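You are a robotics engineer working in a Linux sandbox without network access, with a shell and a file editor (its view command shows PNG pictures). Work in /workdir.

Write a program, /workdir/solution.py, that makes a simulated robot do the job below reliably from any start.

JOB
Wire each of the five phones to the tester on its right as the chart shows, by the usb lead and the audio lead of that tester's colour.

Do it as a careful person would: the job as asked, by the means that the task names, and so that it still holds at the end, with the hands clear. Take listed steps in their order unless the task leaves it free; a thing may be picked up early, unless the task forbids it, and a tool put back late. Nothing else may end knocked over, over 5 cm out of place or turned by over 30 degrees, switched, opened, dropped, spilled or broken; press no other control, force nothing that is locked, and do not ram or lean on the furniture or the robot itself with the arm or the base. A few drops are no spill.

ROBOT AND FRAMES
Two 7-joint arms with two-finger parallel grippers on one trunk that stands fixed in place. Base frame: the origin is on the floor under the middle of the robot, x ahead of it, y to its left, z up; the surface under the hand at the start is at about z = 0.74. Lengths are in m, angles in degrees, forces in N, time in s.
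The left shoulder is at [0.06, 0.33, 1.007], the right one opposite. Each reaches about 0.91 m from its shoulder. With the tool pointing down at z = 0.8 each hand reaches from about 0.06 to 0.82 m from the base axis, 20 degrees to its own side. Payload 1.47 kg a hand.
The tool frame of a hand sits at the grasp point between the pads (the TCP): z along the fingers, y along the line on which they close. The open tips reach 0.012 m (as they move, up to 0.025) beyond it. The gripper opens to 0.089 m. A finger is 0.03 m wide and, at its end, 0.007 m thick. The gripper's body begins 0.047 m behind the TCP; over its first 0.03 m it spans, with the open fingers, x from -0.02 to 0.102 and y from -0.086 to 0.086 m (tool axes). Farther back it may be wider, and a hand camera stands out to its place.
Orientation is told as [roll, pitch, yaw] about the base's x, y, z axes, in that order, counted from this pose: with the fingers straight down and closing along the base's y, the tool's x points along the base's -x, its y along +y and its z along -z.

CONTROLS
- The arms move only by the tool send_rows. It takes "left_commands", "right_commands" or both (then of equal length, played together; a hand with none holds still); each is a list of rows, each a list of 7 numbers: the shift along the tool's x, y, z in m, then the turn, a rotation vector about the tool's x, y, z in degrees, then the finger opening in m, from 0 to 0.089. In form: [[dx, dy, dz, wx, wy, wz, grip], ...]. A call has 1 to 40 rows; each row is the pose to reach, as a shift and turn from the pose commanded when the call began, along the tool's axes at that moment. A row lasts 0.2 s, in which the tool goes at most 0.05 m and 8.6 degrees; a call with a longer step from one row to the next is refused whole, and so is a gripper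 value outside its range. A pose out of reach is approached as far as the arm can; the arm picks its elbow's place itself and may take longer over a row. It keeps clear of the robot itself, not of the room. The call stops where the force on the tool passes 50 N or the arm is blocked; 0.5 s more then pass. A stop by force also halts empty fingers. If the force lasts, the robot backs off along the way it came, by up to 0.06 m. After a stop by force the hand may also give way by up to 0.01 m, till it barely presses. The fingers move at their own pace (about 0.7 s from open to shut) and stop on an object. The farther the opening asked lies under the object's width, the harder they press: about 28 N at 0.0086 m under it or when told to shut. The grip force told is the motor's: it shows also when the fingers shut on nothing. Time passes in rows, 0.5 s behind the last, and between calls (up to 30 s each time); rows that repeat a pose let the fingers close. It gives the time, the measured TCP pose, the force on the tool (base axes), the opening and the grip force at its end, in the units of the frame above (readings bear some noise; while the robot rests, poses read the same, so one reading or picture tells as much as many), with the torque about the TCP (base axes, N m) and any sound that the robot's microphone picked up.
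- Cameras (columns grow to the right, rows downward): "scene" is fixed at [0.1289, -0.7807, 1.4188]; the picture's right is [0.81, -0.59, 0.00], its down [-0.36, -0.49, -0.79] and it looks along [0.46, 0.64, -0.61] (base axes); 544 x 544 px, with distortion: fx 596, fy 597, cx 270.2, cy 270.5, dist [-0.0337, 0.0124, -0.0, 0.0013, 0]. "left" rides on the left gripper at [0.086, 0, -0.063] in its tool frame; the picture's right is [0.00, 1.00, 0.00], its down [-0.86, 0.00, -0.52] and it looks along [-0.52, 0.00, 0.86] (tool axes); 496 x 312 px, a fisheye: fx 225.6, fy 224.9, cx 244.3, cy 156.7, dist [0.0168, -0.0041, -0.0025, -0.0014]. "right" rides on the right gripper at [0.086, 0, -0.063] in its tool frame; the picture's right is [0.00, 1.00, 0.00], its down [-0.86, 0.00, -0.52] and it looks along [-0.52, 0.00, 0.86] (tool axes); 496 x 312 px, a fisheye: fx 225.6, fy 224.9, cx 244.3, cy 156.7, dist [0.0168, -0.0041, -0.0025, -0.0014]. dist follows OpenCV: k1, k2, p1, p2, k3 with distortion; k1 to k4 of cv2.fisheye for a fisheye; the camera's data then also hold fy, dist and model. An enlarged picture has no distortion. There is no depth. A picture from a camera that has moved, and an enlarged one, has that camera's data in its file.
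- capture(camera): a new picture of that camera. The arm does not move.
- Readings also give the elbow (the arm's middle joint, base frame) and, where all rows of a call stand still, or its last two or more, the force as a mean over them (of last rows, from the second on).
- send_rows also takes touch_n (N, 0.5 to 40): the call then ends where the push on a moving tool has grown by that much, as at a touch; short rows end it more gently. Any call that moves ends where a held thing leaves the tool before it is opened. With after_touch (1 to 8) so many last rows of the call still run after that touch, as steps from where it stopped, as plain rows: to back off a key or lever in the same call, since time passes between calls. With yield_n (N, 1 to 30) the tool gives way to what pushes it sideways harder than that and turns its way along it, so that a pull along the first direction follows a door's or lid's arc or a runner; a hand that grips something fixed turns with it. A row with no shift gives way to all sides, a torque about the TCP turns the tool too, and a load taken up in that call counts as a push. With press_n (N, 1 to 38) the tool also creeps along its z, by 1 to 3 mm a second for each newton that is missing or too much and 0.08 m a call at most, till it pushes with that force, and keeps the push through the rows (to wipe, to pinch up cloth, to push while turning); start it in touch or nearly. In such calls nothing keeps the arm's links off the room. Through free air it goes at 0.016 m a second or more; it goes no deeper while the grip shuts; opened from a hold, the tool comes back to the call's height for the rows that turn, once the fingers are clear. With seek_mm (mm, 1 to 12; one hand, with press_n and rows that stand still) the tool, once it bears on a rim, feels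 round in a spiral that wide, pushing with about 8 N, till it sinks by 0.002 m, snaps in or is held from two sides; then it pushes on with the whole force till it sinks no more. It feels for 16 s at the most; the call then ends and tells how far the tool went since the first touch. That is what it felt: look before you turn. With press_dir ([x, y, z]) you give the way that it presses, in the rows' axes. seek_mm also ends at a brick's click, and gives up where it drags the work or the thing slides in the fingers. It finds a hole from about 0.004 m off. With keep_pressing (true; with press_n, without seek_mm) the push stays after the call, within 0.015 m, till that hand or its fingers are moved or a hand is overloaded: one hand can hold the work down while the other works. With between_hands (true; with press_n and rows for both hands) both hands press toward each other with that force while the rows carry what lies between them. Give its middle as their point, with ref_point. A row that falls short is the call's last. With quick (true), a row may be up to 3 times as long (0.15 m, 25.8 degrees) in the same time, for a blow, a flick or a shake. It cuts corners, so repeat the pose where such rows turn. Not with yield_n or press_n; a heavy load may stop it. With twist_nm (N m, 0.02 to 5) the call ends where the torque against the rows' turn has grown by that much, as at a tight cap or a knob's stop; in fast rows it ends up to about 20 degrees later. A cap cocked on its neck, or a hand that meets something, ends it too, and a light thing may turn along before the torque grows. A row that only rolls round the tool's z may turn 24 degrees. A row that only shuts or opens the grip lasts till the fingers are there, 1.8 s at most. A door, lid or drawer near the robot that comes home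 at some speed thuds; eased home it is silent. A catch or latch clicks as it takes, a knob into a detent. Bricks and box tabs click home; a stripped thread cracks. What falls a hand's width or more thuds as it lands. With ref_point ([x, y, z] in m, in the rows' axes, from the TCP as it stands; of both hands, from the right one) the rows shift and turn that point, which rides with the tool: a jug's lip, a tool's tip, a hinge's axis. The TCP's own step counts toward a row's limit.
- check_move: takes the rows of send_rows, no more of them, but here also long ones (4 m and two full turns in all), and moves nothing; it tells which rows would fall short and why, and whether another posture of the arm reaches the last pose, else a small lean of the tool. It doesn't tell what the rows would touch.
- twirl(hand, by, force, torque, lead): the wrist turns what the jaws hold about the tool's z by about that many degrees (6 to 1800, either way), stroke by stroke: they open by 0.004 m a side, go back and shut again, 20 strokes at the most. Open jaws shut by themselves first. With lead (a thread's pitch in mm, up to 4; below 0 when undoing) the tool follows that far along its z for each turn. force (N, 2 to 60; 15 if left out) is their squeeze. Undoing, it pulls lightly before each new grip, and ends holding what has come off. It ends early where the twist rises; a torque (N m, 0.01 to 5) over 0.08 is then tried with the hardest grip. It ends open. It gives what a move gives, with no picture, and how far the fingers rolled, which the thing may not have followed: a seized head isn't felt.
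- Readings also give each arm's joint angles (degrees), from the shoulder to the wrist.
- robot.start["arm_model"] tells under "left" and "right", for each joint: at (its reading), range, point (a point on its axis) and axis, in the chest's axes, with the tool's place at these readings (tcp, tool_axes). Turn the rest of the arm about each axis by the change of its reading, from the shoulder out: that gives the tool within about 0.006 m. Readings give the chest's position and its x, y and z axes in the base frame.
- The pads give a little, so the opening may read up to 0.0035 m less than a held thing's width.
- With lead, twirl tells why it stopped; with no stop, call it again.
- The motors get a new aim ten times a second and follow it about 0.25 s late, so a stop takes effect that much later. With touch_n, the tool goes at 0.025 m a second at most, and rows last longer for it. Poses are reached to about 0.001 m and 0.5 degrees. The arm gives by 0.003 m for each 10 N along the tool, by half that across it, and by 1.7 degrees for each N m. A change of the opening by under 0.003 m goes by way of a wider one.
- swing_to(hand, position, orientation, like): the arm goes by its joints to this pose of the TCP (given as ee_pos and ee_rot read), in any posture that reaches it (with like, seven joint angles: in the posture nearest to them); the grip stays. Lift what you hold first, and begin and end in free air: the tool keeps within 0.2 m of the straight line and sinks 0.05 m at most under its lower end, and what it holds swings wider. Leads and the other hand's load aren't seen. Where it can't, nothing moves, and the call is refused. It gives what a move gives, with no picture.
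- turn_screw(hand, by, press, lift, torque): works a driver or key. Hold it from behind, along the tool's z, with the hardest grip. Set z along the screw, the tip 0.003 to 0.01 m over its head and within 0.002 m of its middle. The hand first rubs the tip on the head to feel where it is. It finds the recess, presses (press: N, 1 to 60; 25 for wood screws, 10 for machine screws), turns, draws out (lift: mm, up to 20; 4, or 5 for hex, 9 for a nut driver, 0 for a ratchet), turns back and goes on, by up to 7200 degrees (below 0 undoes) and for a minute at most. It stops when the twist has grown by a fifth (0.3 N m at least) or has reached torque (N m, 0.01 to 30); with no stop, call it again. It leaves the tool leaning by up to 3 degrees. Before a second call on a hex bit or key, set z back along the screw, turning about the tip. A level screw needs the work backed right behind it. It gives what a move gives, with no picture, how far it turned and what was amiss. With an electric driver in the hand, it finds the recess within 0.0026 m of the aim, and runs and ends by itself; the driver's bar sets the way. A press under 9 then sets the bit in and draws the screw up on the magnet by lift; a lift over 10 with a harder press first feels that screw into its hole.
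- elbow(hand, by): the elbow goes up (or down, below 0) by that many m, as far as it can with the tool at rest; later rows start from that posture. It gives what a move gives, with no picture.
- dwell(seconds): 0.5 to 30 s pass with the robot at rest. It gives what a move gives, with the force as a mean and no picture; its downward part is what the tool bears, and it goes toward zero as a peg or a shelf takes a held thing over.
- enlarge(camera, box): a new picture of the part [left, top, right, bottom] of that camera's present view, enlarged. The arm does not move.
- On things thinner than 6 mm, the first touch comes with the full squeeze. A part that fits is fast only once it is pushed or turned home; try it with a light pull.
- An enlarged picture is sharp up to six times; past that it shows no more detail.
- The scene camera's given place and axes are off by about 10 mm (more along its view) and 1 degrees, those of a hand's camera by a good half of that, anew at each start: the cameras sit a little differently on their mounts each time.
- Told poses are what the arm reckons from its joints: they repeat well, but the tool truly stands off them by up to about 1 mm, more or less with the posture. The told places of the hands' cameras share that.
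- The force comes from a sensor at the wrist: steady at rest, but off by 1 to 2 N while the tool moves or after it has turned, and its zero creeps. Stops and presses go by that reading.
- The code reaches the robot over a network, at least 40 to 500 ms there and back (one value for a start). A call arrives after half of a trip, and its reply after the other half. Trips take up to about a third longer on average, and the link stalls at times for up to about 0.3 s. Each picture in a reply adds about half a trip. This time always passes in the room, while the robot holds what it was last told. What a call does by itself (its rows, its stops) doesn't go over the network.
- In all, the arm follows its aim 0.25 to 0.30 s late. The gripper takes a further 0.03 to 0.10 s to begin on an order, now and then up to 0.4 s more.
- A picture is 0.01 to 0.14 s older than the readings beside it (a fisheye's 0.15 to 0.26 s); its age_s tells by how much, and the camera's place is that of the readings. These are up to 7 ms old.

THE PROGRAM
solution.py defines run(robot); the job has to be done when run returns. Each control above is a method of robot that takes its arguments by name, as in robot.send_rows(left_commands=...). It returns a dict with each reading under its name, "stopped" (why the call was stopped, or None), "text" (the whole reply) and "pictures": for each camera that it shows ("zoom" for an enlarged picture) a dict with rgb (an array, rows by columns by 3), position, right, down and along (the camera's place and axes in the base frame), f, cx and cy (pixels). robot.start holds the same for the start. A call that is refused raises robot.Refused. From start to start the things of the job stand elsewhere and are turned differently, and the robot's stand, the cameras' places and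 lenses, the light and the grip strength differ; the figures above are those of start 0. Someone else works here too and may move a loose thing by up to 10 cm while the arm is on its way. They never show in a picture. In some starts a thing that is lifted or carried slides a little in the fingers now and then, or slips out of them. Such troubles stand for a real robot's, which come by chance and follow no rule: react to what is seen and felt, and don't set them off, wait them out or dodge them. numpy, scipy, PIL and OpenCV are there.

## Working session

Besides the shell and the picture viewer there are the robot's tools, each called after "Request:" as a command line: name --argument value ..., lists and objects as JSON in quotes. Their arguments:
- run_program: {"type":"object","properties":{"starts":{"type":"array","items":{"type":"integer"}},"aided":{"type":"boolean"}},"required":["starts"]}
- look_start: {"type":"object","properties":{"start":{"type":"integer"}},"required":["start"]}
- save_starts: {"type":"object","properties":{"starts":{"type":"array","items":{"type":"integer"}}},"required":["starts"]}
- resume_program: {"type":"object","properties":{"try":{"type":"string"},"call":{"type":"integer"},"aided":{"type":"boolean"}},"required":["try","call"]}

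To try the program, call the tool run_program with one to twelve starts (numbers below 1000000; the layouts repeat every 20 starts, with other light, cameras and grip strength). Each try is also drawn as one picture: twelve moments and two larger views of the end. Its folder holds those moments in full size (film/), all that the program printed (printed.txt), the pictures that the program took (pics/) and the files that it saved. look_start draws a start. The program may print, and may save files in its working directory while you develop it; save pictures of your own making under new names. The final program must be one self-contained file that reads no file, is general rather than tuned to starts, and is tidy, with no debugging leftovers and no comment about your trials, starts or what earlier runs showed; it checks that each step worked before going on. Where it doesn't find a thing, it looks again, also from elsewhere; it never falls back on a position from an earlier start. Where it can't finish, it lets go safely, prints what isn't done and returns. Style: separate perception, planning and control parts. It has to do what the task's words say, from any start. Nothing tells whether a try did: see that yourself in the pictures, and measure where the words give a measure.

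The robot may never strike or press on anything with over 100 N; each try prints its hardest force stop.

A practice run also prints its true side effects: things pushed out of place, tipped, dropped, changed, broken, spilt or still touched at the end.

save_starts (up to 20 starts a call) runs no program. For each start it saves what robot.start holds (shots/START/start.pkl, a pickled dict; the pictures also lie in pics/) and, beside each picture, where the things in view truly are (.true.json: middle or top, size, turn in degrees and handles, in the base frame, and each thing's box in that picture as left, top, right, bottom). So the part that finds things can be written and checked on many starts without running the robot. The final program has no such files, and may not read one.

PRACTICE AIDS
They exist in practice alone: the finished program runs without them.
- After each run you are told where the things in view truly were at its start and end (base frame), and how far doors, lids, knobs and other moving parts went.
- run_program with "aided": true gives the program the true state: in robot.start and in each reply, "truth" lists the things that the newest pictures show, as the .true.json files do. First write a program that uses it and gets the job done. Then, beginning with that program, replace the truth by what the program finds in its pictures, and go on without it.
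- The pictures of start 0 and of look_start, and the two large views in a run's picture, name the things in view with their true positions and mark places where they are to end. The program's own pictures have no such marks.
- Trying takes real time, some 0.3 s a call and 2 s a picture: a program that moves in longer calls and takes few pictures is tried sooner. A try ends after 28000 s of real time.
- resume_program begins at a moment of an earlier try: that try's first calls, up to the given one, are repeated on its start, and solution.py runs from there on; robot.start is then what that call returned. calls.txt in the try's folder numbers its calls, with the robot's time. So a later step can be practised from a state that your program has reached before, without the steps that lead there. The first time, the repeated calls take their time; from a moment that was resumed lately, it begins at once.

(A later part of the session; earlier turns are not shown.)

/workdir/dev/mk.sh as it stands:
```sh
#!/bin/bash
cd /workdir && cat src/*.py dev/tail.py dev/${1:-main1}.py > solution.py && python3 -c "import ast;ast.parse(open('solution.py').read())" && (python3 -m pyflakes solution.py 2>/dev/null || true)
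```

```bash
cd /workdir && cat src/50_control.py && cat src/60_skills.py
```

```text
# ======================================================================================
# Control: hands
# ======================================================================================

ROW_TIME, ROWS_PER_CALL = 0.2, 40
MAX_STEP, MAX_TURN = 0.045, 8 * DEG
HOVER_HEIGHT = 0.075        # at which the finger tips clear the rack

# Joint angles with the elbow out, which leave the wrist room to turn either way; the second
# set gives the same shape with the shoulder turned round.
POSTURES = [[-75, 48, 112, 110, -36, 95, -135], [105, -48, -68, 110, -36, 95, -135]]
ELBOW_HEIGHTS = (1.16, 1.25)
FOLDED_ELBOW = 155          # degrees, beyond which the hand may meet its own upper arm


class Setback(Exception):
    """A step did not work. The hands let go, and the table is looked at afresh."""


def tool_frame(pose):
    """The TCP and the tool's axes for a pose (x, y, z, roll, pitch, yaw) of the finger tips."""
    axes = turn(*pose[3:]) @ TOOL_DOWN
    return pose[:3] - FINGER_REACH * axes[:, 2], axes


def along_legs(waypoints, speed, smoothing=2, rest=0):
    """Poses, one for each row, along straight legs; smoothed over some rows, with some at rest after them."""
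    waypoints = np.array(waypoints)
    legs = np.diff(waypoints, axis=0)
    turns = np.linalg.norm(legs[:, 3:], axis=1)
    lengths = np.linalg.norm(legs[:, :3], axis=1) + FINGER_REACH * turns
    marks = np.append(0, np.cumsum(np.maximum(lengths / min(speed * ROW_TIME, MAX_STEP), turns / MAX_TURN) + 1e-6))
    count = int(np.ceil(marks[-1]))
    progress = np.arange(2 - smoothing, count + smoothing + rest) / count * marks[-1]
    return np.stack([np.convolve(np.interp(progress, marks, column), np.ones(smoothing) / smoothing, "valid")
                     for column in waypoints.T], axis=1)


class Hand:
    """One arm with its gripper and camera. Poses are those of the middle of the finger tips."""

    def __init__(self, body, side):
        self.body, self.side, self.sign = body, side, SIDES[side]
        self.frame, self.mount_error = Frame(NOMINAL_TABLE_Z * UP), np.zeros(6)
        self.pose = self.measured_pose()
        self.opening = min(self.width, WIDE_OPEN)
        self.first_sight = body.readings["pictures"][side], self.frame, tool_frame(self.pose)

    def reading(self, name):
        return self.body.readings[f"{self.side}_{name}"]

    @property
    def width(self):
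        return self.reading("grip_width")

    def use_frame(self, frame, mount_error):
        self.frame, self.mount_error = frame, mount_error
        self.pose = self.measured_pose()

    def measured_pose(self):
        angles = np.radians(self.reading("ee_rot"))
        angles[2] = own_yaw(self.side, angles[2] - self.frame.yaw)
        return np.append(self.frame.from_base(self.reading("ee_pos")) - FINGER_REACH * turn(*angles) @ UP, angles)

    def is_at(self, pose, slack=1):
        gap = self.measured_pose() - pose
        return np.linalg.norm(gap[:3]) < slack * 3 * MM and np.linalg.norm(wrap(gap[3:])) < slack * 1.5 * DEG

    def rows(self, poses):
        origin, axes = tool_frame(self.pose)
        rows = []
        for tcp, new_axes in map(tool_frame, poses):
            twist = Rotation.from_matrix(axes.T @ new_axes).as_rotvec(degrees=True)
            rows.append([*((tcp - origin) @ axes).tolist(), *twist.tolist(), float(self.opening)])
        return rows

    def go(self, *waypoints, speed=0.2, smoothing=2, rest=0, **options):
        """Moves through the waypoints; tells whether it got there."""
        return self.body.play({self: along_legs([self.pose, *waypoints], speed, smoothing, rest)}, **options)

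    def grip(self, opening, *waypoints, speed=0.12):
        """Sets the fingers, then moves on through the waypoints, if any; gives the opening reached."""
        self.opening = min(opening, WIDE_OPEN)
        path = along_legs([self.pose, *waypoints], speed) if waypoints else [self.pose]
        self.body.play({self: np.array([self.pose, *path])})
        return self.width

    def way_to(self, pose):
        """Waypoints to a pose, led in by a rise clear of the rack if the hand is low."""
        return [raised(self.pose, HOVER_HEIGHT), pose] if self.pose[2] < 0.055 else [pose]

    def catch_up(self, pose):
        """Gets the hand to a pose that it may have fallen short of. Close to the shoulder it first makes
        room by going ahead; elsewhere a lower elbow gives the wrist more room."""
        for attempt in range(3):
            self.pose = self.measured_pose()
            if self.is_at(pose):
                break
            if attempt and self.reading("joint angles")[3] > FOLDED_ELBOW and self.pose[2] > 0.02:
                self.go(advanced(self.pose, 0.04))
                self.body.call("elbow", hand=self.side, by=0.04)
            elif attempt:
                self.body.call("elbow", hand=self.side, by=-0.03)
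            self.go(*self.way_to(pose), rest=2)
        self.pose = self.measured_pose()
        return self.is_at(pose)

    def mend_posture(self):
        """Swings the arm into its working posture if it is in another one. The hand must be high up."""
        angles = self.reading("joint angles")
        if angles[1] > 0 > angles[6] and ELBOW_HEIGHTS[0] < self.reading("elbow")[2] < ELBOW_HEIGHTS[1]:
            return
        for posture in POSTURES:
            try:
                self.body.call("swing_to", hand=self.side, position=list(self.reading("ee_pos")),
                               orientation=list(self.reading("ee_rot")), like=posture)
                break
            except Setback as e:
                log('swing refused', e)  #DBG
                continue
        log('swung', self.side, angles, self.reading("joint angles"), self.reading("elbow"), self.body.readings['time'], self.body.readings['stopped'])  #DBG
        self.pose = self.measured_pose()

    def view_of(self, picture):
        return View(picture, self.frame, self.mount_error)

    def look(self):
        return self.view_of(self.body.robot.capture(camera=self.side)["pictures"][self.side])

    def look_at(self, points):
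        """An enlarged view that holds these points, as far as the camera sees them."""
        tcp, axes = tool_frame(self.measured_pose())
        picture, first_frame, (first_tcp, first_axes) = self.first_sight
        as_at_first = first_tcp + (np.reshape(points, (-1, 3)) - tcp) @ axes @ first_axes.T
        pixels = View(picture, first_frame, self.mount_error).project(as_at_first)
        size = np.array(picture["rgb"].shape[1::-1])
        low = np.clip(pixels.min(axis=0), 0, size - 30)
        high = np.clip(pixels.max(axis=0), low + 30, size)
        box = [int(value) for value in (*low, *high)]
        return self.view_of(self.body.robot.enlarge(camera=self.side, box=box)["pictures"]["zoom"])


class Body:
    """The link to the robot, with its newest readings."""

    def __init__(self, robot):
        self.robot, self.readings = robot, robot.start
        self.hands = {side: Hand(self, side) for side in SIDES}

    def call(self, control, **arguments):
        try:
            self.readings = getattr(self.robot, control)(**arguments)
        except self.robot.Refused as refusal:
            raise Setback(f"a move was refused: {refusal}") from refusal

    def heard(self, sound):
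        return sound in str(self.readings.get("heard"))

    def play(self, paths, **options):
        """Plays paths of poses for one hand or both; tells whether they ran to their ends."""
        length = max(map(len, paths.values()))
        turns_far = any(np.ptp(path[:, 5]) > 160 * DEG for path in paths.values())
        for indices in np.array_split(np.arange(length), np.ceil(length / (20 if turns_far else ROWS_PER_CALL))):
            parts = {hand: path[np.minimum(indices, len(path) - 1)] for hand, path in paths.items()}
            self.call("send_rows", **{f"{hand.side}_commands": hand.rows(part) for hand, part in parts.items()}, **options)
            arrived = not self.readings["stopped"] and all(hand.is_at(part[-1], slack=3) for hand, part in parts.items())
            for hand, part in parts.items():
                hand.pose = part[-1] if arrived else hand.measured_pose()
                log('   ', hand.side[0], '%.1f' % self.readings['time'], len(part), mm(part[-1]), 'err', mm(hand.measured_pose() - part[-1]), 'F', np.round(hand.reading('contact_force'), 1), 'w %.1f' % (hand.width * 1000), np.round(hand.reading('joint angles')).astype(int), 'e%.2f' % hand.reading('elbow')[2], (self.readings['stopped'] or '')[:110], self.readings.get('heard', ''), '' if arrived or self.readings['stopped'] else 'SHORT ' + self.readings['text'][:300].replace('\n', ' '))  #DBG
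            if not arrived:
                return False
        return True

    def travel(self, goals):
        """Takes empty hands through free air to their poses, and lets them come to rest.
        Gives the hands that got there."""
        self.play({hand: along_legs([hand.pose, *hand.way_to(goal)], speed=0.22, rest=2) for hand, goal in goals.items()})
        return [hand for hand, goal in goals.items() if hand.catch_up(goal)]


# ======================================================================================
# Control: the steps of the job
# ======================================================================================

TOUCH_FORCE, SNAG_FORCE, PUSH_FORCE = 4, 6, 16
READY_GAP = 0.046           # between the face and a plug that is being aimed
DEEPEST_SAG = 0.014         # of a cable that lies beyond the table's edge
STEEPEST_PITCH = -27 * DEG  # of a hand before a socket
SWING_ROWS = 4              # in which a hanging lead swings to and fro
ROUNDS = 90

# For the pictures in which the rack is sought: ahead and aside of the robot, height, and pitch in degrees.
SEARCH_POSES = [(0.44, 0.25, 0.29, -10), (0.36, 0.16, 0.33, -20), (0.48, 0.32, 0.30, -10)]
# For the pictures that calibrate a hand's camera: station, distance, height, then yaw, pitch and roll in degrees.
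CALIBRATION_POSES = [(1, 0.17, 0.17, 0, -10, 0), (1, 0.07, 0.07, -15, -5, 0), (1, 0.07, 0.07, 45, -5, 0),
                     (1, 0.07, 0.07, 0, -10, 18), (1, 0.07, 0.07, 0, -10, -18), (1, 0.07, 0.07, 0, -32, 0),
                     (2, 0.07, 0.06, 0, 0, 0), (1, 0.07, 0.06, 0, 0, 0)]
# For the pictures of the table: the left hand's place, height and pitch in degrees, and how far aside it looks.
SURVEY_POSES = [(-0.14 + 0.24j, 0.28, 15, (0.12, 0.37)), (-0.17 + 0.29j, 0.30, 10, (0.15, 0.46)),
                (-0.10 + 0.20j, 0.30, 20, (0.10, 0.40))]
# For the pictures of a wired station: the hand's offset from it, and how far a plug that is home may seem to stand out.
SEAT_CHECKS = [(-0.02, 1.2 * MM), (-0.04 + 0.03j, 1.6 * MM), (-0.03 - 0.02j, 2.2 * MM)]


class Worker:
    """Carries out the steps that the planner picks, and checks each of them."""

    def __init__(self, robot):
        self.body = Body(robot)
        self.hands = list(self.body.hands.values())
        self.progress = self.arms = None

    # ---- Getting one's bearings

    def set_up(self):
        """Finds the rack and calibrates the hands' cameras on its sockets, from one place or another."""
        views = []
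        for ahead, aside, height, pitch in SEARCH_POSES:
            for hand in self.hands:
                hand.use_frame(Frame(NOMINAL_TABLE_Z * UP), np.zeros(6))
                hand.opening = WIDE_OPEN
            self.rise({hand: pose_at(complex(ahead, hand.sign * aside), height, pitch=pitch * DEG) for hand in self.hands})
            views += [hand.look() for hand in self.hands]
            found = find_rack(views) or find_rack(views[-2:])
            log('rack', found)  #DBG
            if found and self.calibrate_on(*found):
                return
        raise Setback("the rack of stations is not to be seen")

    def calibrate_on(self, rack, colours):
        sockets, shots = sockets_of(colours), []
        for hand in self.hands:
            hand.use_frame(rack, hand.mount_error)
        for station, distance, height, *angles in CALIBRATION_POSES:
            yaw, pitch, roll = np.radians(angles)
            middles = {hand: 1j * hand.sign * station * STATION_PITCH for hand in self.hands}
            self.body.travel({hand: pose_at(middle - distance * heading(hand.sign * yaw), height,
                                            hand.sign * yaw, pitch, hand.sign * roll) for hand, middle in middles.items()})
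            shots += [(hand.side, hand.look_at(above(middle + np.array([-0.08j, 0.08j]), SOCKET_HEIGHT)).picture,
                       [socket for socket in sockets if abs(socket.left - middle.imag) < 0.07])
                      for hand, middle in middles.items()]
        fitted = calibrate(rack, shots)
        log('cal', fitted and [(f.origin, round(f.yaw / DEG, 2), e) for f, e in fitted.values()])  #DBG
        save('cal', (rack, shots, fitted))  #DBG
        if fitted:
            self.progress, self.arms = Progress(sockets), [Arm(side, fitted["left"][0]) for side in SIDES]
            for hand in self.hands:
                hand.use_frame(*fitted[hand.side])
        return bool(fitted)

    # ---- Looking and getting about

    def rise(self, goals):
        """Takes the hands to poses high over the table, where the arms can be put in order."""
        for hand in self.hands:
            if hand.pose[2] > 0.24:
                hand.mend_posture()
        self.body.travel(goals)

    def approach(self, hand, goal):
        """Brings one empty hand to its work while the other gets out of its way."""
        other, = (other for other in self.hands if other is not hand)
        goals = {hand: goal}
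        if other.sign * (other.pose[1] - goal[1]) < 0.4 or other.pose[2] < 0.2:
            aside = other.frame.from_base([0.42, other.sign * 0.42, 0])
            goals[other] = pose_at(under(aside), 0.3, yaw=other.sign * 20 * DEG)
        if hand not in self.body.travel(goals):
            raise Setback("the hand did not get to its place")

    def survey(self, variant):
        """Looks at the whole table from above, with both hands."""
        place, height, pitch, asides = SURVEY_POSES[variant % len(SURVEY_POSES)]
        for hand in self.hands:
            hand.opening = WIDE_OPEN if hand.pose[2] > 0.055 else hand.opening
        self.body.travel({hand: pose_at(complex(place.real, hand.sign * place.imag), height, pitch=pitch * DEG)
                          for hand in self.hands})
        views = [hand.look_at(above(lattice([-0.37, 0], [hand.sign * aside]), 0)) for hand in self.hands for aside in asides]
        for hand in self.hands:
            if hand.pose[2] > 0.24:
                hand.mend_posture()
        half_width = max(asides) + 0.19
        save('survey', (views, set(self.progress.seated), half_width))  #DBG
        return Table(views, Grid(complex(-0.41, -half_width), complex(-0.004, half_width), 0.8 * MM))

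    def look_closely(self, hand, pose, height=BODY_HEIGHT / 2):
        """Hovers over a pose with open fingers and looks at what lies there."""
        place, yaw = under(pose), pose[5]
        hand.opening = 0.06
        self.approach(hand, raised(pose, HOVER_HEIGHT))
        view = hand.look_at(above(place + lattice([-0.05, 0.045], [-0.045, 0.045]) * heading(yaw), 0))
        low, high = place - 0.06 - 0.06j, place + 0.06 + 0.06j
        save('close', (view, low, high, height, set(self.progress.seated)))  #DBG
        return Table([view], Grid(low, complex(min(high.real, -0.004), high.imag), 0.4 * MM), height)

    def check_seats(self, sockets):
        """Looks at these sockets from above, and again from elsewhere while one looks wrong;
        gives those in which a plug is seated."""
        seated = set(sockets)
        for colour in dict.fromkeys(socket.colour for socket in sockets):
            doubtful = [socket for socket in sockets if socket.colour == colour]
            for offset, limit in SEAT_CHECKS:
                try:
                    doubtful = doubtful and self.check_station(doubtful, offset, limit)
                except Setback as e:
                    log('SETBACK seat', e)  #DBG
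                    self.let_go()
            seated -= set(doubtful)
        return seated

    def check_station(self, sockets, offset, limit):
        """Gives those of the sockets whose plugs are missing or stand out; the latter are pushed on."""
        middle = 1j * np.mean([socket.left for socket in sockets])
        arm = max(self.arms, key=lambda arm: arm.outwards(middle))
        hand = self.body.hands[arm.side]
        self.approach(hand, pose_at(middle + offset, 0.13))
        view = hand.look_at(above(middle + lattice([-0.04], [-0.08, 0.08]), SOCKET_HEIGHT))
        save('seat', (view, sockets))  #DBG
        gaps = {socket: seat_gap(view, socket) for socket in sockets}
        log('gaps', sockets[0].colour, [(s.kind, g and round(g * 1e3, 1)) for s, g in gaps.items()])  #DBG
        for socket in (socket for socket, gap in gaps.items() if gap and gap > limit):
            self.press_home(arm, socket, gaps[socket])
        return [socket for socket, gap in gaps.items() if gap is None or gap > limit]

    # ---- Taking and letting go

    def take(self, hand, grasp, depth=4 * MM):
        """Goes down round a thing, to the grasp's height or till the fingers feel the table, and shuts
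        them; gives its width."""
        near, low, lowest = map(grasp.pose, (0.02, 0.008, grasp.height or -depth))
        hand.opening = grasp.opening
        path = np.vstack([along_legs([hand.pose, raised(near, 0.05), near], speed=0.08), along_legs([near, low], speed=0.04)])
        if self.body.play({hand: path}):
            hand.go(lowest, speed=0.01, smoothing=1, touch_n=TOUCH_FORCE)
        if hand.measured_pose()[2] > grasp.pose(4.5 * MM)[2]:
            raise Setback("the fingers did not get down to the table")
        return hand.grip(0.0)

    def carry(self, hand, *waypoints):
        """Moves what a hand holds, gently enough that a snagged cable pulls no plug out."""
        width = hand.width
        if hand.pose[2] < 5 * MM:
            hand.go(raised(hand.pose, 7 * MM), speed=0.03, smoothing=1)
        if not hand.go(*waypoints, rest=1, touch_n=SNAG_FORCE):
            raise Setback("the lead is caught or has slipped")
        if hand.width < 0.6 * width:
            raise Setback("the lead has slipped")

    def put_down(self, hand):
        """Lowers to the table what a hand holds, opens the fingers and raises them."""
        if hand.width > 0.8 * MM and hand.pose[2] > 5 * MM:
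            hand.go(raised(hand.pose, 2 * MM), touch_n=TOUCH_FORCE)
        self.release(hand)

    def release(self, hand):
        hand.grip(hand.width + 5 * MM, raised(hand.pose, max(hand.pose[2], HOVER_HEIGHT)))

    def let_go(self):
        """Ends whatever the hands were doing; what they hold is put down clear of the rack."""
        for hand in self.hands:
            if hand.opening < hand.width:
                if hand.pose[2] > 0.02 and hand.pose[0] > -0.06:
                    hand.go(advanced(hand.pose, -0.06 - hand.pose[0]), speed=0.04)
                self.put_down(hand)
            elif hand.pose[2] < 0.055:
                hand.go(raised(hand.pose, HOVER_HEIGHT))

    # ---- Moving a lead

    def move(self, step):
        hand, grasp = self.body.hands[step.arm.side], step.grasp
        table = self.look_closely(hand, grasp.pose(0), CABLE_RADIUS)
        shift = find_cable_again(table, step.end.socket.colour, step.piece)
        log('move', short(step), 'grasp', cmm(grasp.place), round(grasp.yaw / DEG), 'open %.1f' % (grasp.opening * 1000), grasp.height, 'shift', shift is not None and cmm(shift), 'landing', cmm(step.landing))  #DBG
        if shift is None:
            raise Setback("the lead is no longer where it was")
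        width = self.take(hand, replace(grasp, place=grasp.place + shift), depth=DEEPEST_SAG)
        if not 0.27 * step.width < width < step.width + 1.1 * MM:
            raise Setback("the fingers did not get just that lead")
        self.carry(hand, *step.way)
        if step.flight and not hand.go(*step.flight, speed=0.14, smoothing=SWING_ROWS):
            raise Setback("the lead has slipped")
        self.put_down(hand)

    # ---- Plugging in

    def plug_in(self, step):
        hand, socket = self.body.hands[step.arm.side], step.end.socket
        reach = self.take_plug(hand, step)
        ready = advanced(np.append(socket.point - reach, [0, hand.pose[4], 0]), -READY_GAP + 0.1 * hand.pose[4])
        self.carry(hand, raised(hand.pose, CARRY_HEIGHT), raised(ready, CARRY_HEIGHT), ready)
        home = self.aim(hand, socket, reach)
        snapped = home is not None and self.push_home(hand, socket, home)
        if not snapped and hand.width > 6 * MM:
            hand.go(advanced(hand.pose, ready[0] - hand.pose[0]), speed=0.04)
            self.carry(hand, raised(hand.pose, CARRY_HEIGHT), pose_at(step.refuge - GRASP_BACK / 3, CARRY_HEIGHT, 0, hand.pose[4]))
            raise Setback("the plug did not go in")
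        self.release(hand)
        if not snapped and not self.check_seats([socket]):
            raise Setback("the plug has slipped")

    def take_plug(self, hand, step):
        """Finds the plug again and takes it; gives the way from the finger tips to the front of its body."""
        plug, socket = step.end.plug, step.end.socket
        table = self.look_closely(hand, pose_at(plug.at(plug.length / 2 - GRASP_BACK), 0, *step.arm.way_to_hold(plug, socket)))
        alike = [seen for seen in table.plugs(plug.colour) if seen.unlikeness(socket.kind) < plug.unlikeness(socket.kind) + 2]
        log('close', short(step), 'was', cmm(plug.middle), round(plug.yaw / DEG), [(cmm(p.middle), round(p.yaw / DEG), '%.1fx%.1f m%.2f' % (p.length * 1e3, p.width * 1e3, p.misfit)) for p in table.plugs(plug.colour)])  #DBG
        if not alike:
            raise Setback("the plug is no longer where it was")
        plug = min(alike, key=lambda seen: abs(seen.middle - plug.middle) / 0.01 + seen.unlikeness(socket.kind))
        hold = step.arm.way_to_hold(plug, socket)
        grasp = hold and plug_grasp(plug, hold[0], Room(table, self.progress.seated))[1]
        if not grasp:
            raise Setback("the plug cannot be taken as it lies")
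        log('grasp', 'open %.1f' % (grasp.opening * 1000), grasp.height, np.round(np.degrees(hold)))  #DBG
        width = self.take(hand, replace(grasp, pitch=hold[1]))
        on_its_side = abs(width - BODY_HEIGHT) < 1.1 * MM
        if on_its_side and socket.kind != "audio":
            self.tip_over(hand, step.refuge, self.progress.records[socket.key].steps)
            raise Setback("the plug lay on its side")
        if not on_its_side and abs(width - PLUGS[socket.kind].width) > 1.1 * MM:
            raise Setback("the fingers did not get just the plug")
        tips, height = hand.measured_pose(), PLUGS[socket.kind].width if on_its_side else BODY_HEIGHT
        return np.array([((plug.front - under(tips)) / heading(plug.yaw)).real, 0, height / 2 - tips[2]])

    def tip_over(self, hand, place, attempt):
        """Lets a plug that is held on its side down aslant, so that it comes to lie flat."""
        aslant = pose_at(place, 0.032, hand.sign * 5 * DEG, roll=(-1) ** attempt * 40 * DEG)
        self.carry(hand, raised(hand.pose, CARRY_HEIGHT), raised(aslant, CARRY_HEIGHT), aslant)
        hand.grip(0.025, pose_at(place, HOVER_HEIGHT))

    def aim(self, hand, socket, reach):
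        """Looks at a held plug and its socket; gives the pose at which it will be home and level,
        or None if it is not in the fingers as it should be."""
        pitch = hand.pose[4]
        hand.pose = hand.measured_pose()
        front = hand.pose[:3] + reach
        view = hand.look_at([*above(under(front) + lattice([-0.04], [-0.015, 0.015]), front[2]), socket.point + 0.014 * UP])
        save('held', (view, None, socket, front))  #DBG
        held = find_held_plug(view, socket, front)
        if held is None:
            return None
        contrast, mouth = find_socket(view, socket, 3 * MM)
        log('held', 'reach', mm(reach), 'plug', mm(held[0] - front), 'droop %.1f' % (held[1] / DEG), 'mouth', contrast > LEAST_CONTRAST and mm(mouth - socket.point))  #DBG
        front, droop = held
        tilt = max(-droop, STEEPEST_PITCH - pitch) if abs(droop) > 2.5 * DEG else 0
        target = above(1j * (mouth[1] if contrast > LEAST_CONTRAST else socket.left), SOCKET_HEIGHT)
        return np.append(target - turn(pitch=tilt) @ (front - hand.pose[:3]), [0, pitch + tilt, 0])

    def push(self, hand, home, *lead_in):
        """Pushes on towards a pose and a little beyond; tells whether the plug snapped in."""
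        start = [hand.pose, *lead_in]
        path = along_legs([start[-1], advanced(home, 7 * MM)], 0.01, smoothing=1)
        self.body.play({hand: np.vstack([along_legs(start, 0.025, smoothing=1), path]) if lead_in else path}, touch_n=PUSH_FORCE)
        log('push', self.body.heard("snap"), mm(hand.measured_pose() - home))  #DBG
        return self.body.heard("snap")

    def seek(self, hand, home):
        """Feels round for the mouth with a plug that bears on the rim; tells whether it snapped in."""
        ahead = tool_frame(hand.pose)[1][0]
        self.body.play({hand: hand.pose[None]}, press_n=PUSH_FORCE, seek_mm=4, press_dir=ahead.tolist())
        hand.pose = hand.measured_pose()
        log('seek', self.body.heard("snap"), mm(hand.measured_pose() - home))  #DBG
        return self.body.heard("snap")

    def push_home(self, hand, socket, home):
        """Pushes the plug in; tells whether it snapped home. One that jams on its way is let go for a moment,
        so that its socket lines it up."""
        shape = PLUGS[socket.kind]
        entered = home[0] - 0.55 * shape.pin_length
        snapped = self.push(hand, home, advanced(home, -shape.pin_length - 5 * MM))
        if not snapped and hand.pose[0] < entered and hand.width > 6 * MM:
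            snapped = self.seek(hand, home)
        for _ in range(2):
            if not snapped and hand.pose[0] > entered and hand.width > 6 * MM:
                hand.go(advanced(hand.measured_pose(), -1.5 * MM), smoothing=1)
                hand.grip(hand.width + 3 * MM, np.append(hand.pose[0] - 2 * MM, home[1:]))
                snapped = hand.grip(0.0) > 6 * MM and self.push(hand, home)
        hand.go(hand.measured_pose(), smoothing=1)
        return snapped

    def press_home(self, arm, socket, gap):
        """Takes a plug that stands out of its socket and pushes it on."""
        hand, pitch = self.body.hands[arm.side], min(arm.pitches_at(socket), key=abs, default=0.0)
        home = pose_at(1j * socket.left - GRASP_BACK - 4 * MM, SOCKET_HEIGHT - 3 * MM, 0, pitch)
        hand.opening = PLUGS[socket.kind].width + 5 * MM
        self.approach(hand, raised(advanced(home, -gap), HOVER_HEIGHT))
        if hand.go(advanced(home, -gap), touch_n=TOUCH_FORCE) and hand.grip(0.0) > 6 * MM:
            self.push(hand, home)
            hand.go(hand.measured_pose(), smoothing=1)
        self.release(hand)

    # ---- The whole job

    def attempt(self, step):
        """Carries out a step; tells whether it worked."""
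        try:
            self.move(step) if isinstance(step, Move) else self.plug_in(step)
        except Setback as setback:
            log('SETBACK', short(step), setback)  #DBG
            self.let_go()
            return False
        return True

    def work(self):
        self.set_up()
        vain_looks = 0
        for _ in range(ROUNDS):
            step = Planner(self.survey(vain_looks), self.progress, self.arms).next_step()
            if step:
                worked = self.attempt(step)
                self.progress.note(step, worked)
            vain_looks = 0 if step else vain_looks + 1
            if not self.progress.open_sockets or vain_looks == len(SURVEY_POSES):
                believed, self.progress.seated = self.progress.seated, self.check_seats(self.progress.sockets)
                if self.progress.seated == believed or not self.progress.open_sockets:
                    break
                vain_looks = 0

    def withdraw(self):
        self.let_go()
        self.body.travel({hand: pose_at(under(hand.frame.from_base([0.42, hand.sign * 0.28, 0])), 0.3, hand.sign * 10 * DEG)
                          for hand in self.hands})


def run(robot):
    worker = Worker(robot)
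    for part in (worker.work, worker.withdraw):
        try:
            part()
        except (Setback, robot.Refused) as trouble:
            print(f"Broke off: {trouble}.")
    if worker.progress is None:
        print("Not done: no lead is plugged in.")
    else:
        print("\n".join(f"Not done: {socket}." for socket in worker.progress.open_sockets) or "All plugs are seated.")
```

```bash
cd /workdir && dev/mk.sh && sed -n 200,345p src/40_plan.py
```

```text
    def touches(places):
        return np.any(np.abs(places[:, None] - other.course) < 5 * MM)

    if other.colour == lead.colour:
        return 0.7 * touches(lead.course)
    return max(touches(covered_places(table, lead)), 0.3 * touches(lead.course))


def sweeping(lead, mouths, other):
    """From 0 to 1, how far the other lead lies where a lead slides to when its plugs go to these mouths."""
    passed = np.concatenate([lead.course, mouths, [mouths.mean() - LOOP_REACH + 0.02]])
    hull = cv2.convexHull(np.float32(above(passed, 0)[:, :2]))
    depth = max(cv2.pointPolygonTest(hull, (place.real, place.imag), True) for place in other.course[::5])
    return np.clip(depth / 0.02 + 0.4, 0, 1)


def covering(lead, mouths, other):
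    """The cost of the other lead coming to lie under a lead's loop, once that hangs from these mouths."""
    def share(places):
        half_widths = np.interp(places.real, [-LOOP_REACH, 0], [0.06, np.ptp(mouths.imag) / 2 + 0.026])
        return intrusion(places - mouths.mean(), -LOOP_REACH, 0.05, half_widths)

    plugs = sum(share(np.array([plug.front, plug.tail])) for plug in other.plugs)
    return 2 * plugs if other.colour == lead.colour else 12 * plugs + 6 * share(other.course)


# ======================================================================================
# Planning: the next step
# ======================================================================================

CARRY_HEIGHT = 0.046        # of the finger tips that carry a plug
DRAG_HEIGHT = 0.012         # of the finger tips that drag a cable
HANG_LENGTH = 0.175         # of a lead that is held by its middle
FLIGHT_HEIGHT = 0.22        # of the finger tips that carry it so
LANDING_GAP = 0.081         # between its plugs, once it is laid down again
LANDING_LENGTH = 0.156      # from the middles of these plugs to the bend
LANDING_PLACES = lattice(np.arange(-0.17, -0.054, 0.005), np.arange(-0.42, 0.421, 0.004))
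PARKING_LINES = {-0.215: 0, -0.19: 2}   # for the fronts of plugs that wait behind the loops, with their costs
STEPS_PER_LEAD = 14
FAIR_RISK = 6
URGENCY = 20                # of a lead that is plugged in at one end only
NO_OFFER = np.inf, None


@dataclass
class PlugIn:
    """Take a loose plug to its socket."""
    arm: Arm
    end: End
    refuge: complex = None  # a free place for it, should it not go in

    @property
    def tag(self):
        return self.end.socket, self.arm.side


@dataclass
class Move:
    """Take a lead by its cable or a plug, and lay it down elsewhere."""
    arm: Arm
    end: End
    grasp: Grasp
    width: float            # of what is taken
    piece: np.ndarray       # of the lead round the grasp, by which it is found again
    landing: complex
    way: list               # of the finger tips, as long as the lead may catch on others
    flight: list = ()       # their further way, with the lead hanging free


@dataclass
class Record:
    """What has been tried with one lead."""
    steps: int = 0
    setbacks: Counter = field(default_factory=Counter)  # in plugging in, since it was last moved
    landings: list = field(default_factory=list)
    failed_grasps: list = field(default_factory=list)

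    def weariness(self, grasp):
        """The cost of moving the lead yet again, by that grasp."""
        return 1.5 * len(self.landings) + 5 * nearness(grasp.place, self.failed_grasps)


class Progress:
    """What is done and what was tried."""

    def __init__(self, sockets):
        self.sockets, self.seated, self.records = sockets, set(), defaultdict(Record)

    @property
    def open_sockets(self):
        return [socket for socket in self.sockets if socket not in self.seated]

    def note(self, step, worked):
        record = self.records[step.end.socket.key]
        record.steps += 1
        if isinstance(step, PlugIn) and worked:
            self.seated.add(step.end.socket)
        elif isinstance(step, PlugIn):
            record.setbacks[step.tag] += 1
        elif worked:
            record.landings.append(step.landing)
            record.setbacks.clear()
        else:
            record.failed_grasps.append(step.grasp.place)


def nearness(places, spots, radius=0.012):
    """About 1 for each of the spots that lies at a place, fading with the distance."""
    return sum(np.exp(-np.abs((places - spot) / radius) ** 2) for spot in spots)


def cheapest(offers):
    return min(offers, key=lambda offer: offer[0], default=NO_OFFER)


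class Planner:
    """Picks the next step from a look at the table. Each way to get on is an offer (cost, step),
    whose cost stands for the risk that it fails or leaves things worse than they are."""

    def __init__(self, table, progress, arms):
        self.table, self.progress, self.records, self.arms = table, progress, progress.records, arms
        self.leads = [lead for colour in COLOURS for lead in table.leads(colour, progress.sockets, progress.seated) if lead.paths]
        self.room = Room(table, progress.seated)
        self.room_without = cache(partial(Room, table, progress.seated))
        self.parking, self.clearing = cache(self.parking), cache(self.clearing)

    def next_step(self):
        """The most promising step, or None."""
        offers = [(cost - URGENCY * lead.half_wired, step) for lead in self.leads if self.may_try(lead)
                  for cost, step in self.offers(lead) if cost < np.inf]
        log('leads', [(l.key[0][0] + l.key[1][0], [e.plug and (cmm(e.plug.middle), round(e.plug.yaw / DEG)) for e in l.ends]) for l in self.leads if self.records[l.key].steps or not l.whole])  #DBG
        log('offers', ' '.join('%s:%.1f' % (getattr(o[1], 'why', '') + short(o[1]), o[0]) for o in sorted(offers, key=lambda o: o[0])[:12]))  #DBG
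        step = cheapest(offers)[1]
        if isinstance(step, PlugIn):
            lead = next(lead for lead in self.leads if step.end in lead.ends)
            step.refuge = LANDING_PLACES[np.argmin(self.plug_landings(lead, step.end) + 100 * ~step.arm.reaches(LANDING_PLACES))]
        return step

    def may_try(self, lead):
        return self.records[lead.key].steps < STEPS_PER_LEAD

    def others(self, lead):
        return [other for other in self.leads if other is not lead]

    def mouths_of(self, lead):
        return 1j * np.array([socket.left for socket in self.progress.sockets if socket.key == lead.key])
```

```bash
cd /workdir && cat dev/tail.py dev/main1.py dev/an.py
```

```text
import pickle as _pk, time as _tm, collections as _co
_n=_co.Counter(); _t0=_tm.time()
np.set_printoptions(suppress=True,precision=4,linewidth=250)
def log(*a):
    with open('log.txt','a') as f: print(*a,file=f)
def save(name,x):
    def plain(o):
        if isinstance(o,View): return dict(_='View',picture=o.picture,position=o.position,axes=o.axes)
        if isinstance(o,(Plug,Socket,Frame)): return dict(_=type(o).__name__,**o.__dict__)
        if isinstance(o,(list,tuple,set)): return [plain(i) for i in o]
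        if isinstance(o,dict) and 'rgb' not in o: return {k:plain(v) for k,v in o.items()}
        return o
    _n[name]+=1; _pk.dump(plain(x),open('%s%02d.pkl'%(name,_n[name]),'wb')); log('saved',name,_n[name],'wall %.0f'%(_tm.time()-_t0))
def mm(p):
    p=np.array(p,float); return '['+' '.join(['%.1f'%(v*1000) for v in p[:3]]+['%.1f'%(v/DEG) for v in p[3:]])+']'
def cmm(c): return '(%.1f,%.1f)'%(c.real*1000,c.imag*1000)
def short(s):
    k=s.end.socket; return k.colour[0]+k.lead[0]+k.device[0]+'/'+s.arm.side[0]+(('r' if s.flight else 'b' if s.width>0.005 else 'P' if s.landing.real<-0.175 else 'c') if isinstance(s,Move) else '')
import os
_run=run
def run(robot):
    try: _run(robot)
    finally:
        L=open('log.txt').read().split('\n')
        print('wall %.0f cpu %.0f'%(_tm.time()-_t0,_tm.process_time()),'moves',sum(l.startswith('move') for l in L),'seeks',sum(l.startswith('seek') for l in L),'setbacks',sum(l.startswith('SETBACK') for l in L))
# compact story of a run: one line per irregular step
import sys,re,glob
SH={'lead is caught or has slipped':'CAUGHT','fingers did not get just that lead':'MISS','fingers did not get just the plug':'MISS','lead is no longer where it was':'GONE','plug is no longer where it was':'GONE','fingers did not get down to the table':'HIGH','plug did not go in':'NOTIN','plug cannot be taken as it lies':'NOROOM','plug lay on its side':'SIDE','lead has slipped':'SLIP'}
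mx=int(sys.argv[1]) if sys.argv[1].isdigit() else 99
for run in sorted(r for a in sys.argv[1:] for r in glob.glob('/workdir/runs/'+a)):
    out=[]; last=''
    for l in open(f'{run}/log.txt'):
        l=l.strip(); p=l.split()
        if l.startswith('saved'):
            last=p[1][0]+p[2]
            if p[1]=='survey': out.append(['s'+p[2]])
        elif not out: continue
        elif l.startswith('offers'): out[-1].append('%.0f'%float(p[1].split(':')[1]) if len(p)>1 else 'NONE')
        elif l.startswith('move'): out[-1].append(f'{p[1]}')
        elif l.startswith('close'): out[-1].append(f'{p[1]}')
        elif l.startswith('held'):
            d=float(re.search(r'droop (\S+)',l)[1])
            if abs(d)>=5: out[-1].append(f'DROOP{d:.0f}')
        elif l.startswith('push') or l.startswith('seek'):
            if not(p[1]=='True' and p[0]=='push'): out[-1].append(f'{p[0].upper()}-{p[1][0]}{p[2]}]')
        elif l.startswith('SETBACK'):
            t=' '.join(p[3:] if p[2]=='the' else p[2:]); out[-1].append('!'+SH.get(t,t))
        elif l.startswith('gaps') and re.search(r'None|\((\'\w+\'), (np.float\d+\()?(1\.[3-9]|[2-9])',l): out[-1].append('GAPS'+re.sub(r"np.float64|[(),'\[\]]",'',l[4:]))
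    s='== '+run[14:]+':'
    for o in out[:mx]:
        if len(o)==3 and float(o[1])<8 and len(o[2])==5: s+=' '+o[2]
        else: s+=' ['+' '.join(o)+']'
    print(s)
```

Request:
run_program --starts '[62,63,65,67,68,69,71,72,73,76,77,79]'

```text
start 62: the simulator could not run this start; take another

start 63: the simulator could not run this start; take another

start 65: the program ran to its end; ended at 2204 s after 826 calls; force stops 1, the hardest at 50 N; side effects: none; picture: runs/018_start65/film.png
truly, at the start (base frame, m): red charging lead middle [0.462, 0.21, 0.742]; red small usb plug middle [0.562, 0.217, 0.744], turned -98.0 degrees; red wide usb plug middle [0.556, 0.175, 0.744], turned -98.0 degrees; red audio lead middle [0.537, 0.255, 0.742]; red audio plug middle [0.632, 0.287, 0.744], turned -76.0 degrees; red audio plug middle [0.642, 0.246, 0.744], turned -76.0 degrees; yellow charging lead middle [0.442, 0.355, 0.742]; yellow small usb plug middle [0.54, 0.375, 0.744], turned -91.0 degrees; yellow wide usb plug middle [0.539, 0.333, 0.744], turned -91.0 degrees; yellow audio lead middle [0.554, -0.026, 0.742]; yellow audio plug middle [0.642, 0.028, 0.744], turned -70.0 degrees; yellow audio plug middle [0.656, -0.012, 0.744], turned -70.0 degrees; green charging lead middle [0.531, -0.125, 0.743]; green small usb plug middle [0.626, -0.102, 0.744], turned -86.0 degrees; green wide usb plug middle [0.632, -0.143, 0.744], turned -89.0 degrees; green audio lead middle [0.559, 0.141, 0.742]
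truly, at the end (base frame, m): red charging lead middle [0.594, 0.33, 0.758]; red small usb plug middle [0.689, 0.356, 0.776], turned -90.0 degrees; red wide usb plug middle [0.689, 0.297, 0.776], turned -90.0 degrees; red audio lead middle [0.596, 0.329, 0.761]; red audio plug middle [0.693, 0.382, 0.776], turned -90.0 degrees; red audio plug middle [0.693, 0.265, 0.776], turned -90.0 degrees; yellow charging lead middle [0.593, 0.17, 0.759]; yellow small usb plug middle [0.689, 0.198, 0.776], turned -90.0 degrees; yellow wide usb plug middle [0.689, 0.139, 0.776], turned -90.0 degrees; yellow audio lead middle [0.596, 0.165, 0.761]; yellow audio plug middle [0.693, 0.224, 0.776], turned -90.0 degrees; yellow audio plug middle [0.693, 0.107, 0.776], turned -90.0 degrees; green charging lead middle [0.593, 0.009, 0.759]; green small usb plug middle [0.689, 0.04, 0.776], turned -90.0 degrees; green wide usb plug middle [0.689, -0.019, 0.776], turned -90.0 degrees; green audio lead middle [0.67, -0.031, 0.778]
All plugs are seated.
wall 6257 cpu 471 moves 29 seeks 1 setbacks 16

start 67: the simulator could not run this start; take another

start 68: the simulator could not run this start; take another

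start 69: the simulator could not run this start; take another

start 71: the simulator could not run this start; take another

start 72: the simulator could not run this start; take another

start 73: the simulator could not run this start; take another

start 76: the simulator could not run this start; take another

start 77: the simulator could not run this start; take another

start 79: the simulator could not run this start; take another
```

```bash
cd /workdir && ls runs | tail -20 && python3 dev/an.py '018_*'; free -m; df -h /workdir | tail -1; for d in runs/018_*; do echo $d $(ls $d | wc -l) $(tail -c 300 $d/printed.txt 2>/dev/null); done
```

```text
017_start49
017_start50
017_start53
017_start54
017_start55
017_start57
017_start58
017_start59
018_start62
018_start63
018_start65
018_start67
018_start68
018_start69
018_start71
018_start72
018_start73
018_start76
018_start77
018_start79
== 018_start62: [s1 8 yup/lr] [s2]
== 018_start63: put/r pup/r [s3 11 yut/lP] rat/l rap/l [s6 2 rup/lr] rup/l rut/l [s9 11 gap/rr] [s10 3 yap/rr] [s11]
== 018_start65: [s1 13 bat/rP] [s2 6 pup/rr] put/r pup/r [s5 3 pap/rr] pap/r [s7 -18 pat/r PUSH-F[-13.0] SEEK-F[-4.3]] [s8 15 yut/lP] [s9 8 rap/lr] [s10 5 rup/lr] [s11 8 rup/lr] [s12 10 rup/lr] [s13 12 rup/lr] [s14 14 rup/lr] [s15 15 rup/lr] [s16 15 rup/l DROOP15] rut/l rat/l rap/l [s20 14 gat/lP] [s21 4 yup/lr !MISS] yut/l yup/l [s24 13 bup/rr] [s25 3 yap/lr] yat/l yap/l [s28 6 gap/lr !MISS] gap/l [s30 -8 gat/l !HIGH] [s31 -8 gat/lc] [s32 -18 gat/r !HIGH] [s33 -17 gat/l !MISS] [s34 -15 gat/r DROOP5 PUSH-F[-1.9]] [s35 18 gup/rr] gut/r gup/l bup/r but/r [s40 7 bap/rr !GONE] [s41 7 bap/rr !MISS] bap/r [s43 -20 bat/r GAPS purple small None wide -1.2 audio -0.5 audio -0.8 GAPS purple small None GAPS purple small None] [s44 -12 pup/rb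 !CAUGHT] [s45 -11 pup/rb !MISS] [s46 -12 pup/rb !MISS] [s47 -9 pup/rc !GONE] [s48 -6 pup/rc !MISS] [s49 -3 pup/rb !MISS] [s50 3 pup/rc !GONE] [s51 4 pup/rc !GONE] [s52 4 pup/rc !CAUGHT] [s53 -20 pup/r GAPS green small -0.2 wide 1.6 audio 0.3 audio 0.3 PUSH-F[-0.1]]
== 018_start67: [s1 15 bap/rr] [s2 2 pup/rr] pup/r put/r [s5 3 pap/rr] pat/r [s7 -19 pap/r !HIGH] [s8 -15 pap/r !GONE] [s9 -12 pap/r !GONE] [s10 -12 pap/rb] [s11 -18 pap/r DROOP-5] [s12 6 gup/rr] [s13 2 bup/rr] but/r bup/r [s16 5 bap/rr] [s17 0 bat/r PUSH-F[-3.1] PUSH-F[-3.3] PUSH-F[-5.8] !NOTIN] bap/r bat/r [s20 10 yap/rr] [s21 4 gup/rr] gup/r gut/r [s24]
== 018_start68: [s1 8 bat/rP] pup/r [s3]
== 018_start69: [s1 16 yut/lP] [s2]
== 018_start71: [s1 13 bap/rr] [s2]
== 018_start72: [s1 13 bap/rr] [s2]
== 018_start73: [s1 9 yut/lP]
== 018_start76: [s1 10 bat/rP] [s2]
== 018_start77: [s1 8 gup/rP] but/r bup/r [s4 6 bap/rr] [s5 7 pup/rr] pup/r put/r pap/r pat/r [s10 6 bap/rr] bat/r [s12 -19 bap/r !SLIP] [s13 -19 bap/l DROOP6 PUSH-F[-3.1]] [s14 10 yap/rr] [s15 3 gap/lr] gap/l gat/r [s18 4 gup/rr !GONE] [s19 10 gup/rr !GONE] [s20 8 gup/r] [s21 -18 gut/r !HIGH] gut/r [s23 9 rup/lr] [s24 5 yup/lr] [s25]
== 018_start79: [s1 6 yup/lr] rat/l [s3]
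               total        used        free      shared  buff/cache   available
Mem:            3984         312        3756          13          79        3672
Swap:              0           0           0
/dev/vda        252G   12G   70G  15% /
runs/018_start62 8
runs/018_start63 32
runs/018_start65 148 All plugs are seated. wall 6257 cpu 471 moves 29 seeks 1 setbacks 16
runs/018_start67 63
runs/018_start68 11
runs/018_start69 8
runs/018_start71 8
runs/018_start72 8
runs/018_start73 7
runs/018_start76 8
runs/018_start77 66
runs/018_start79 11
```

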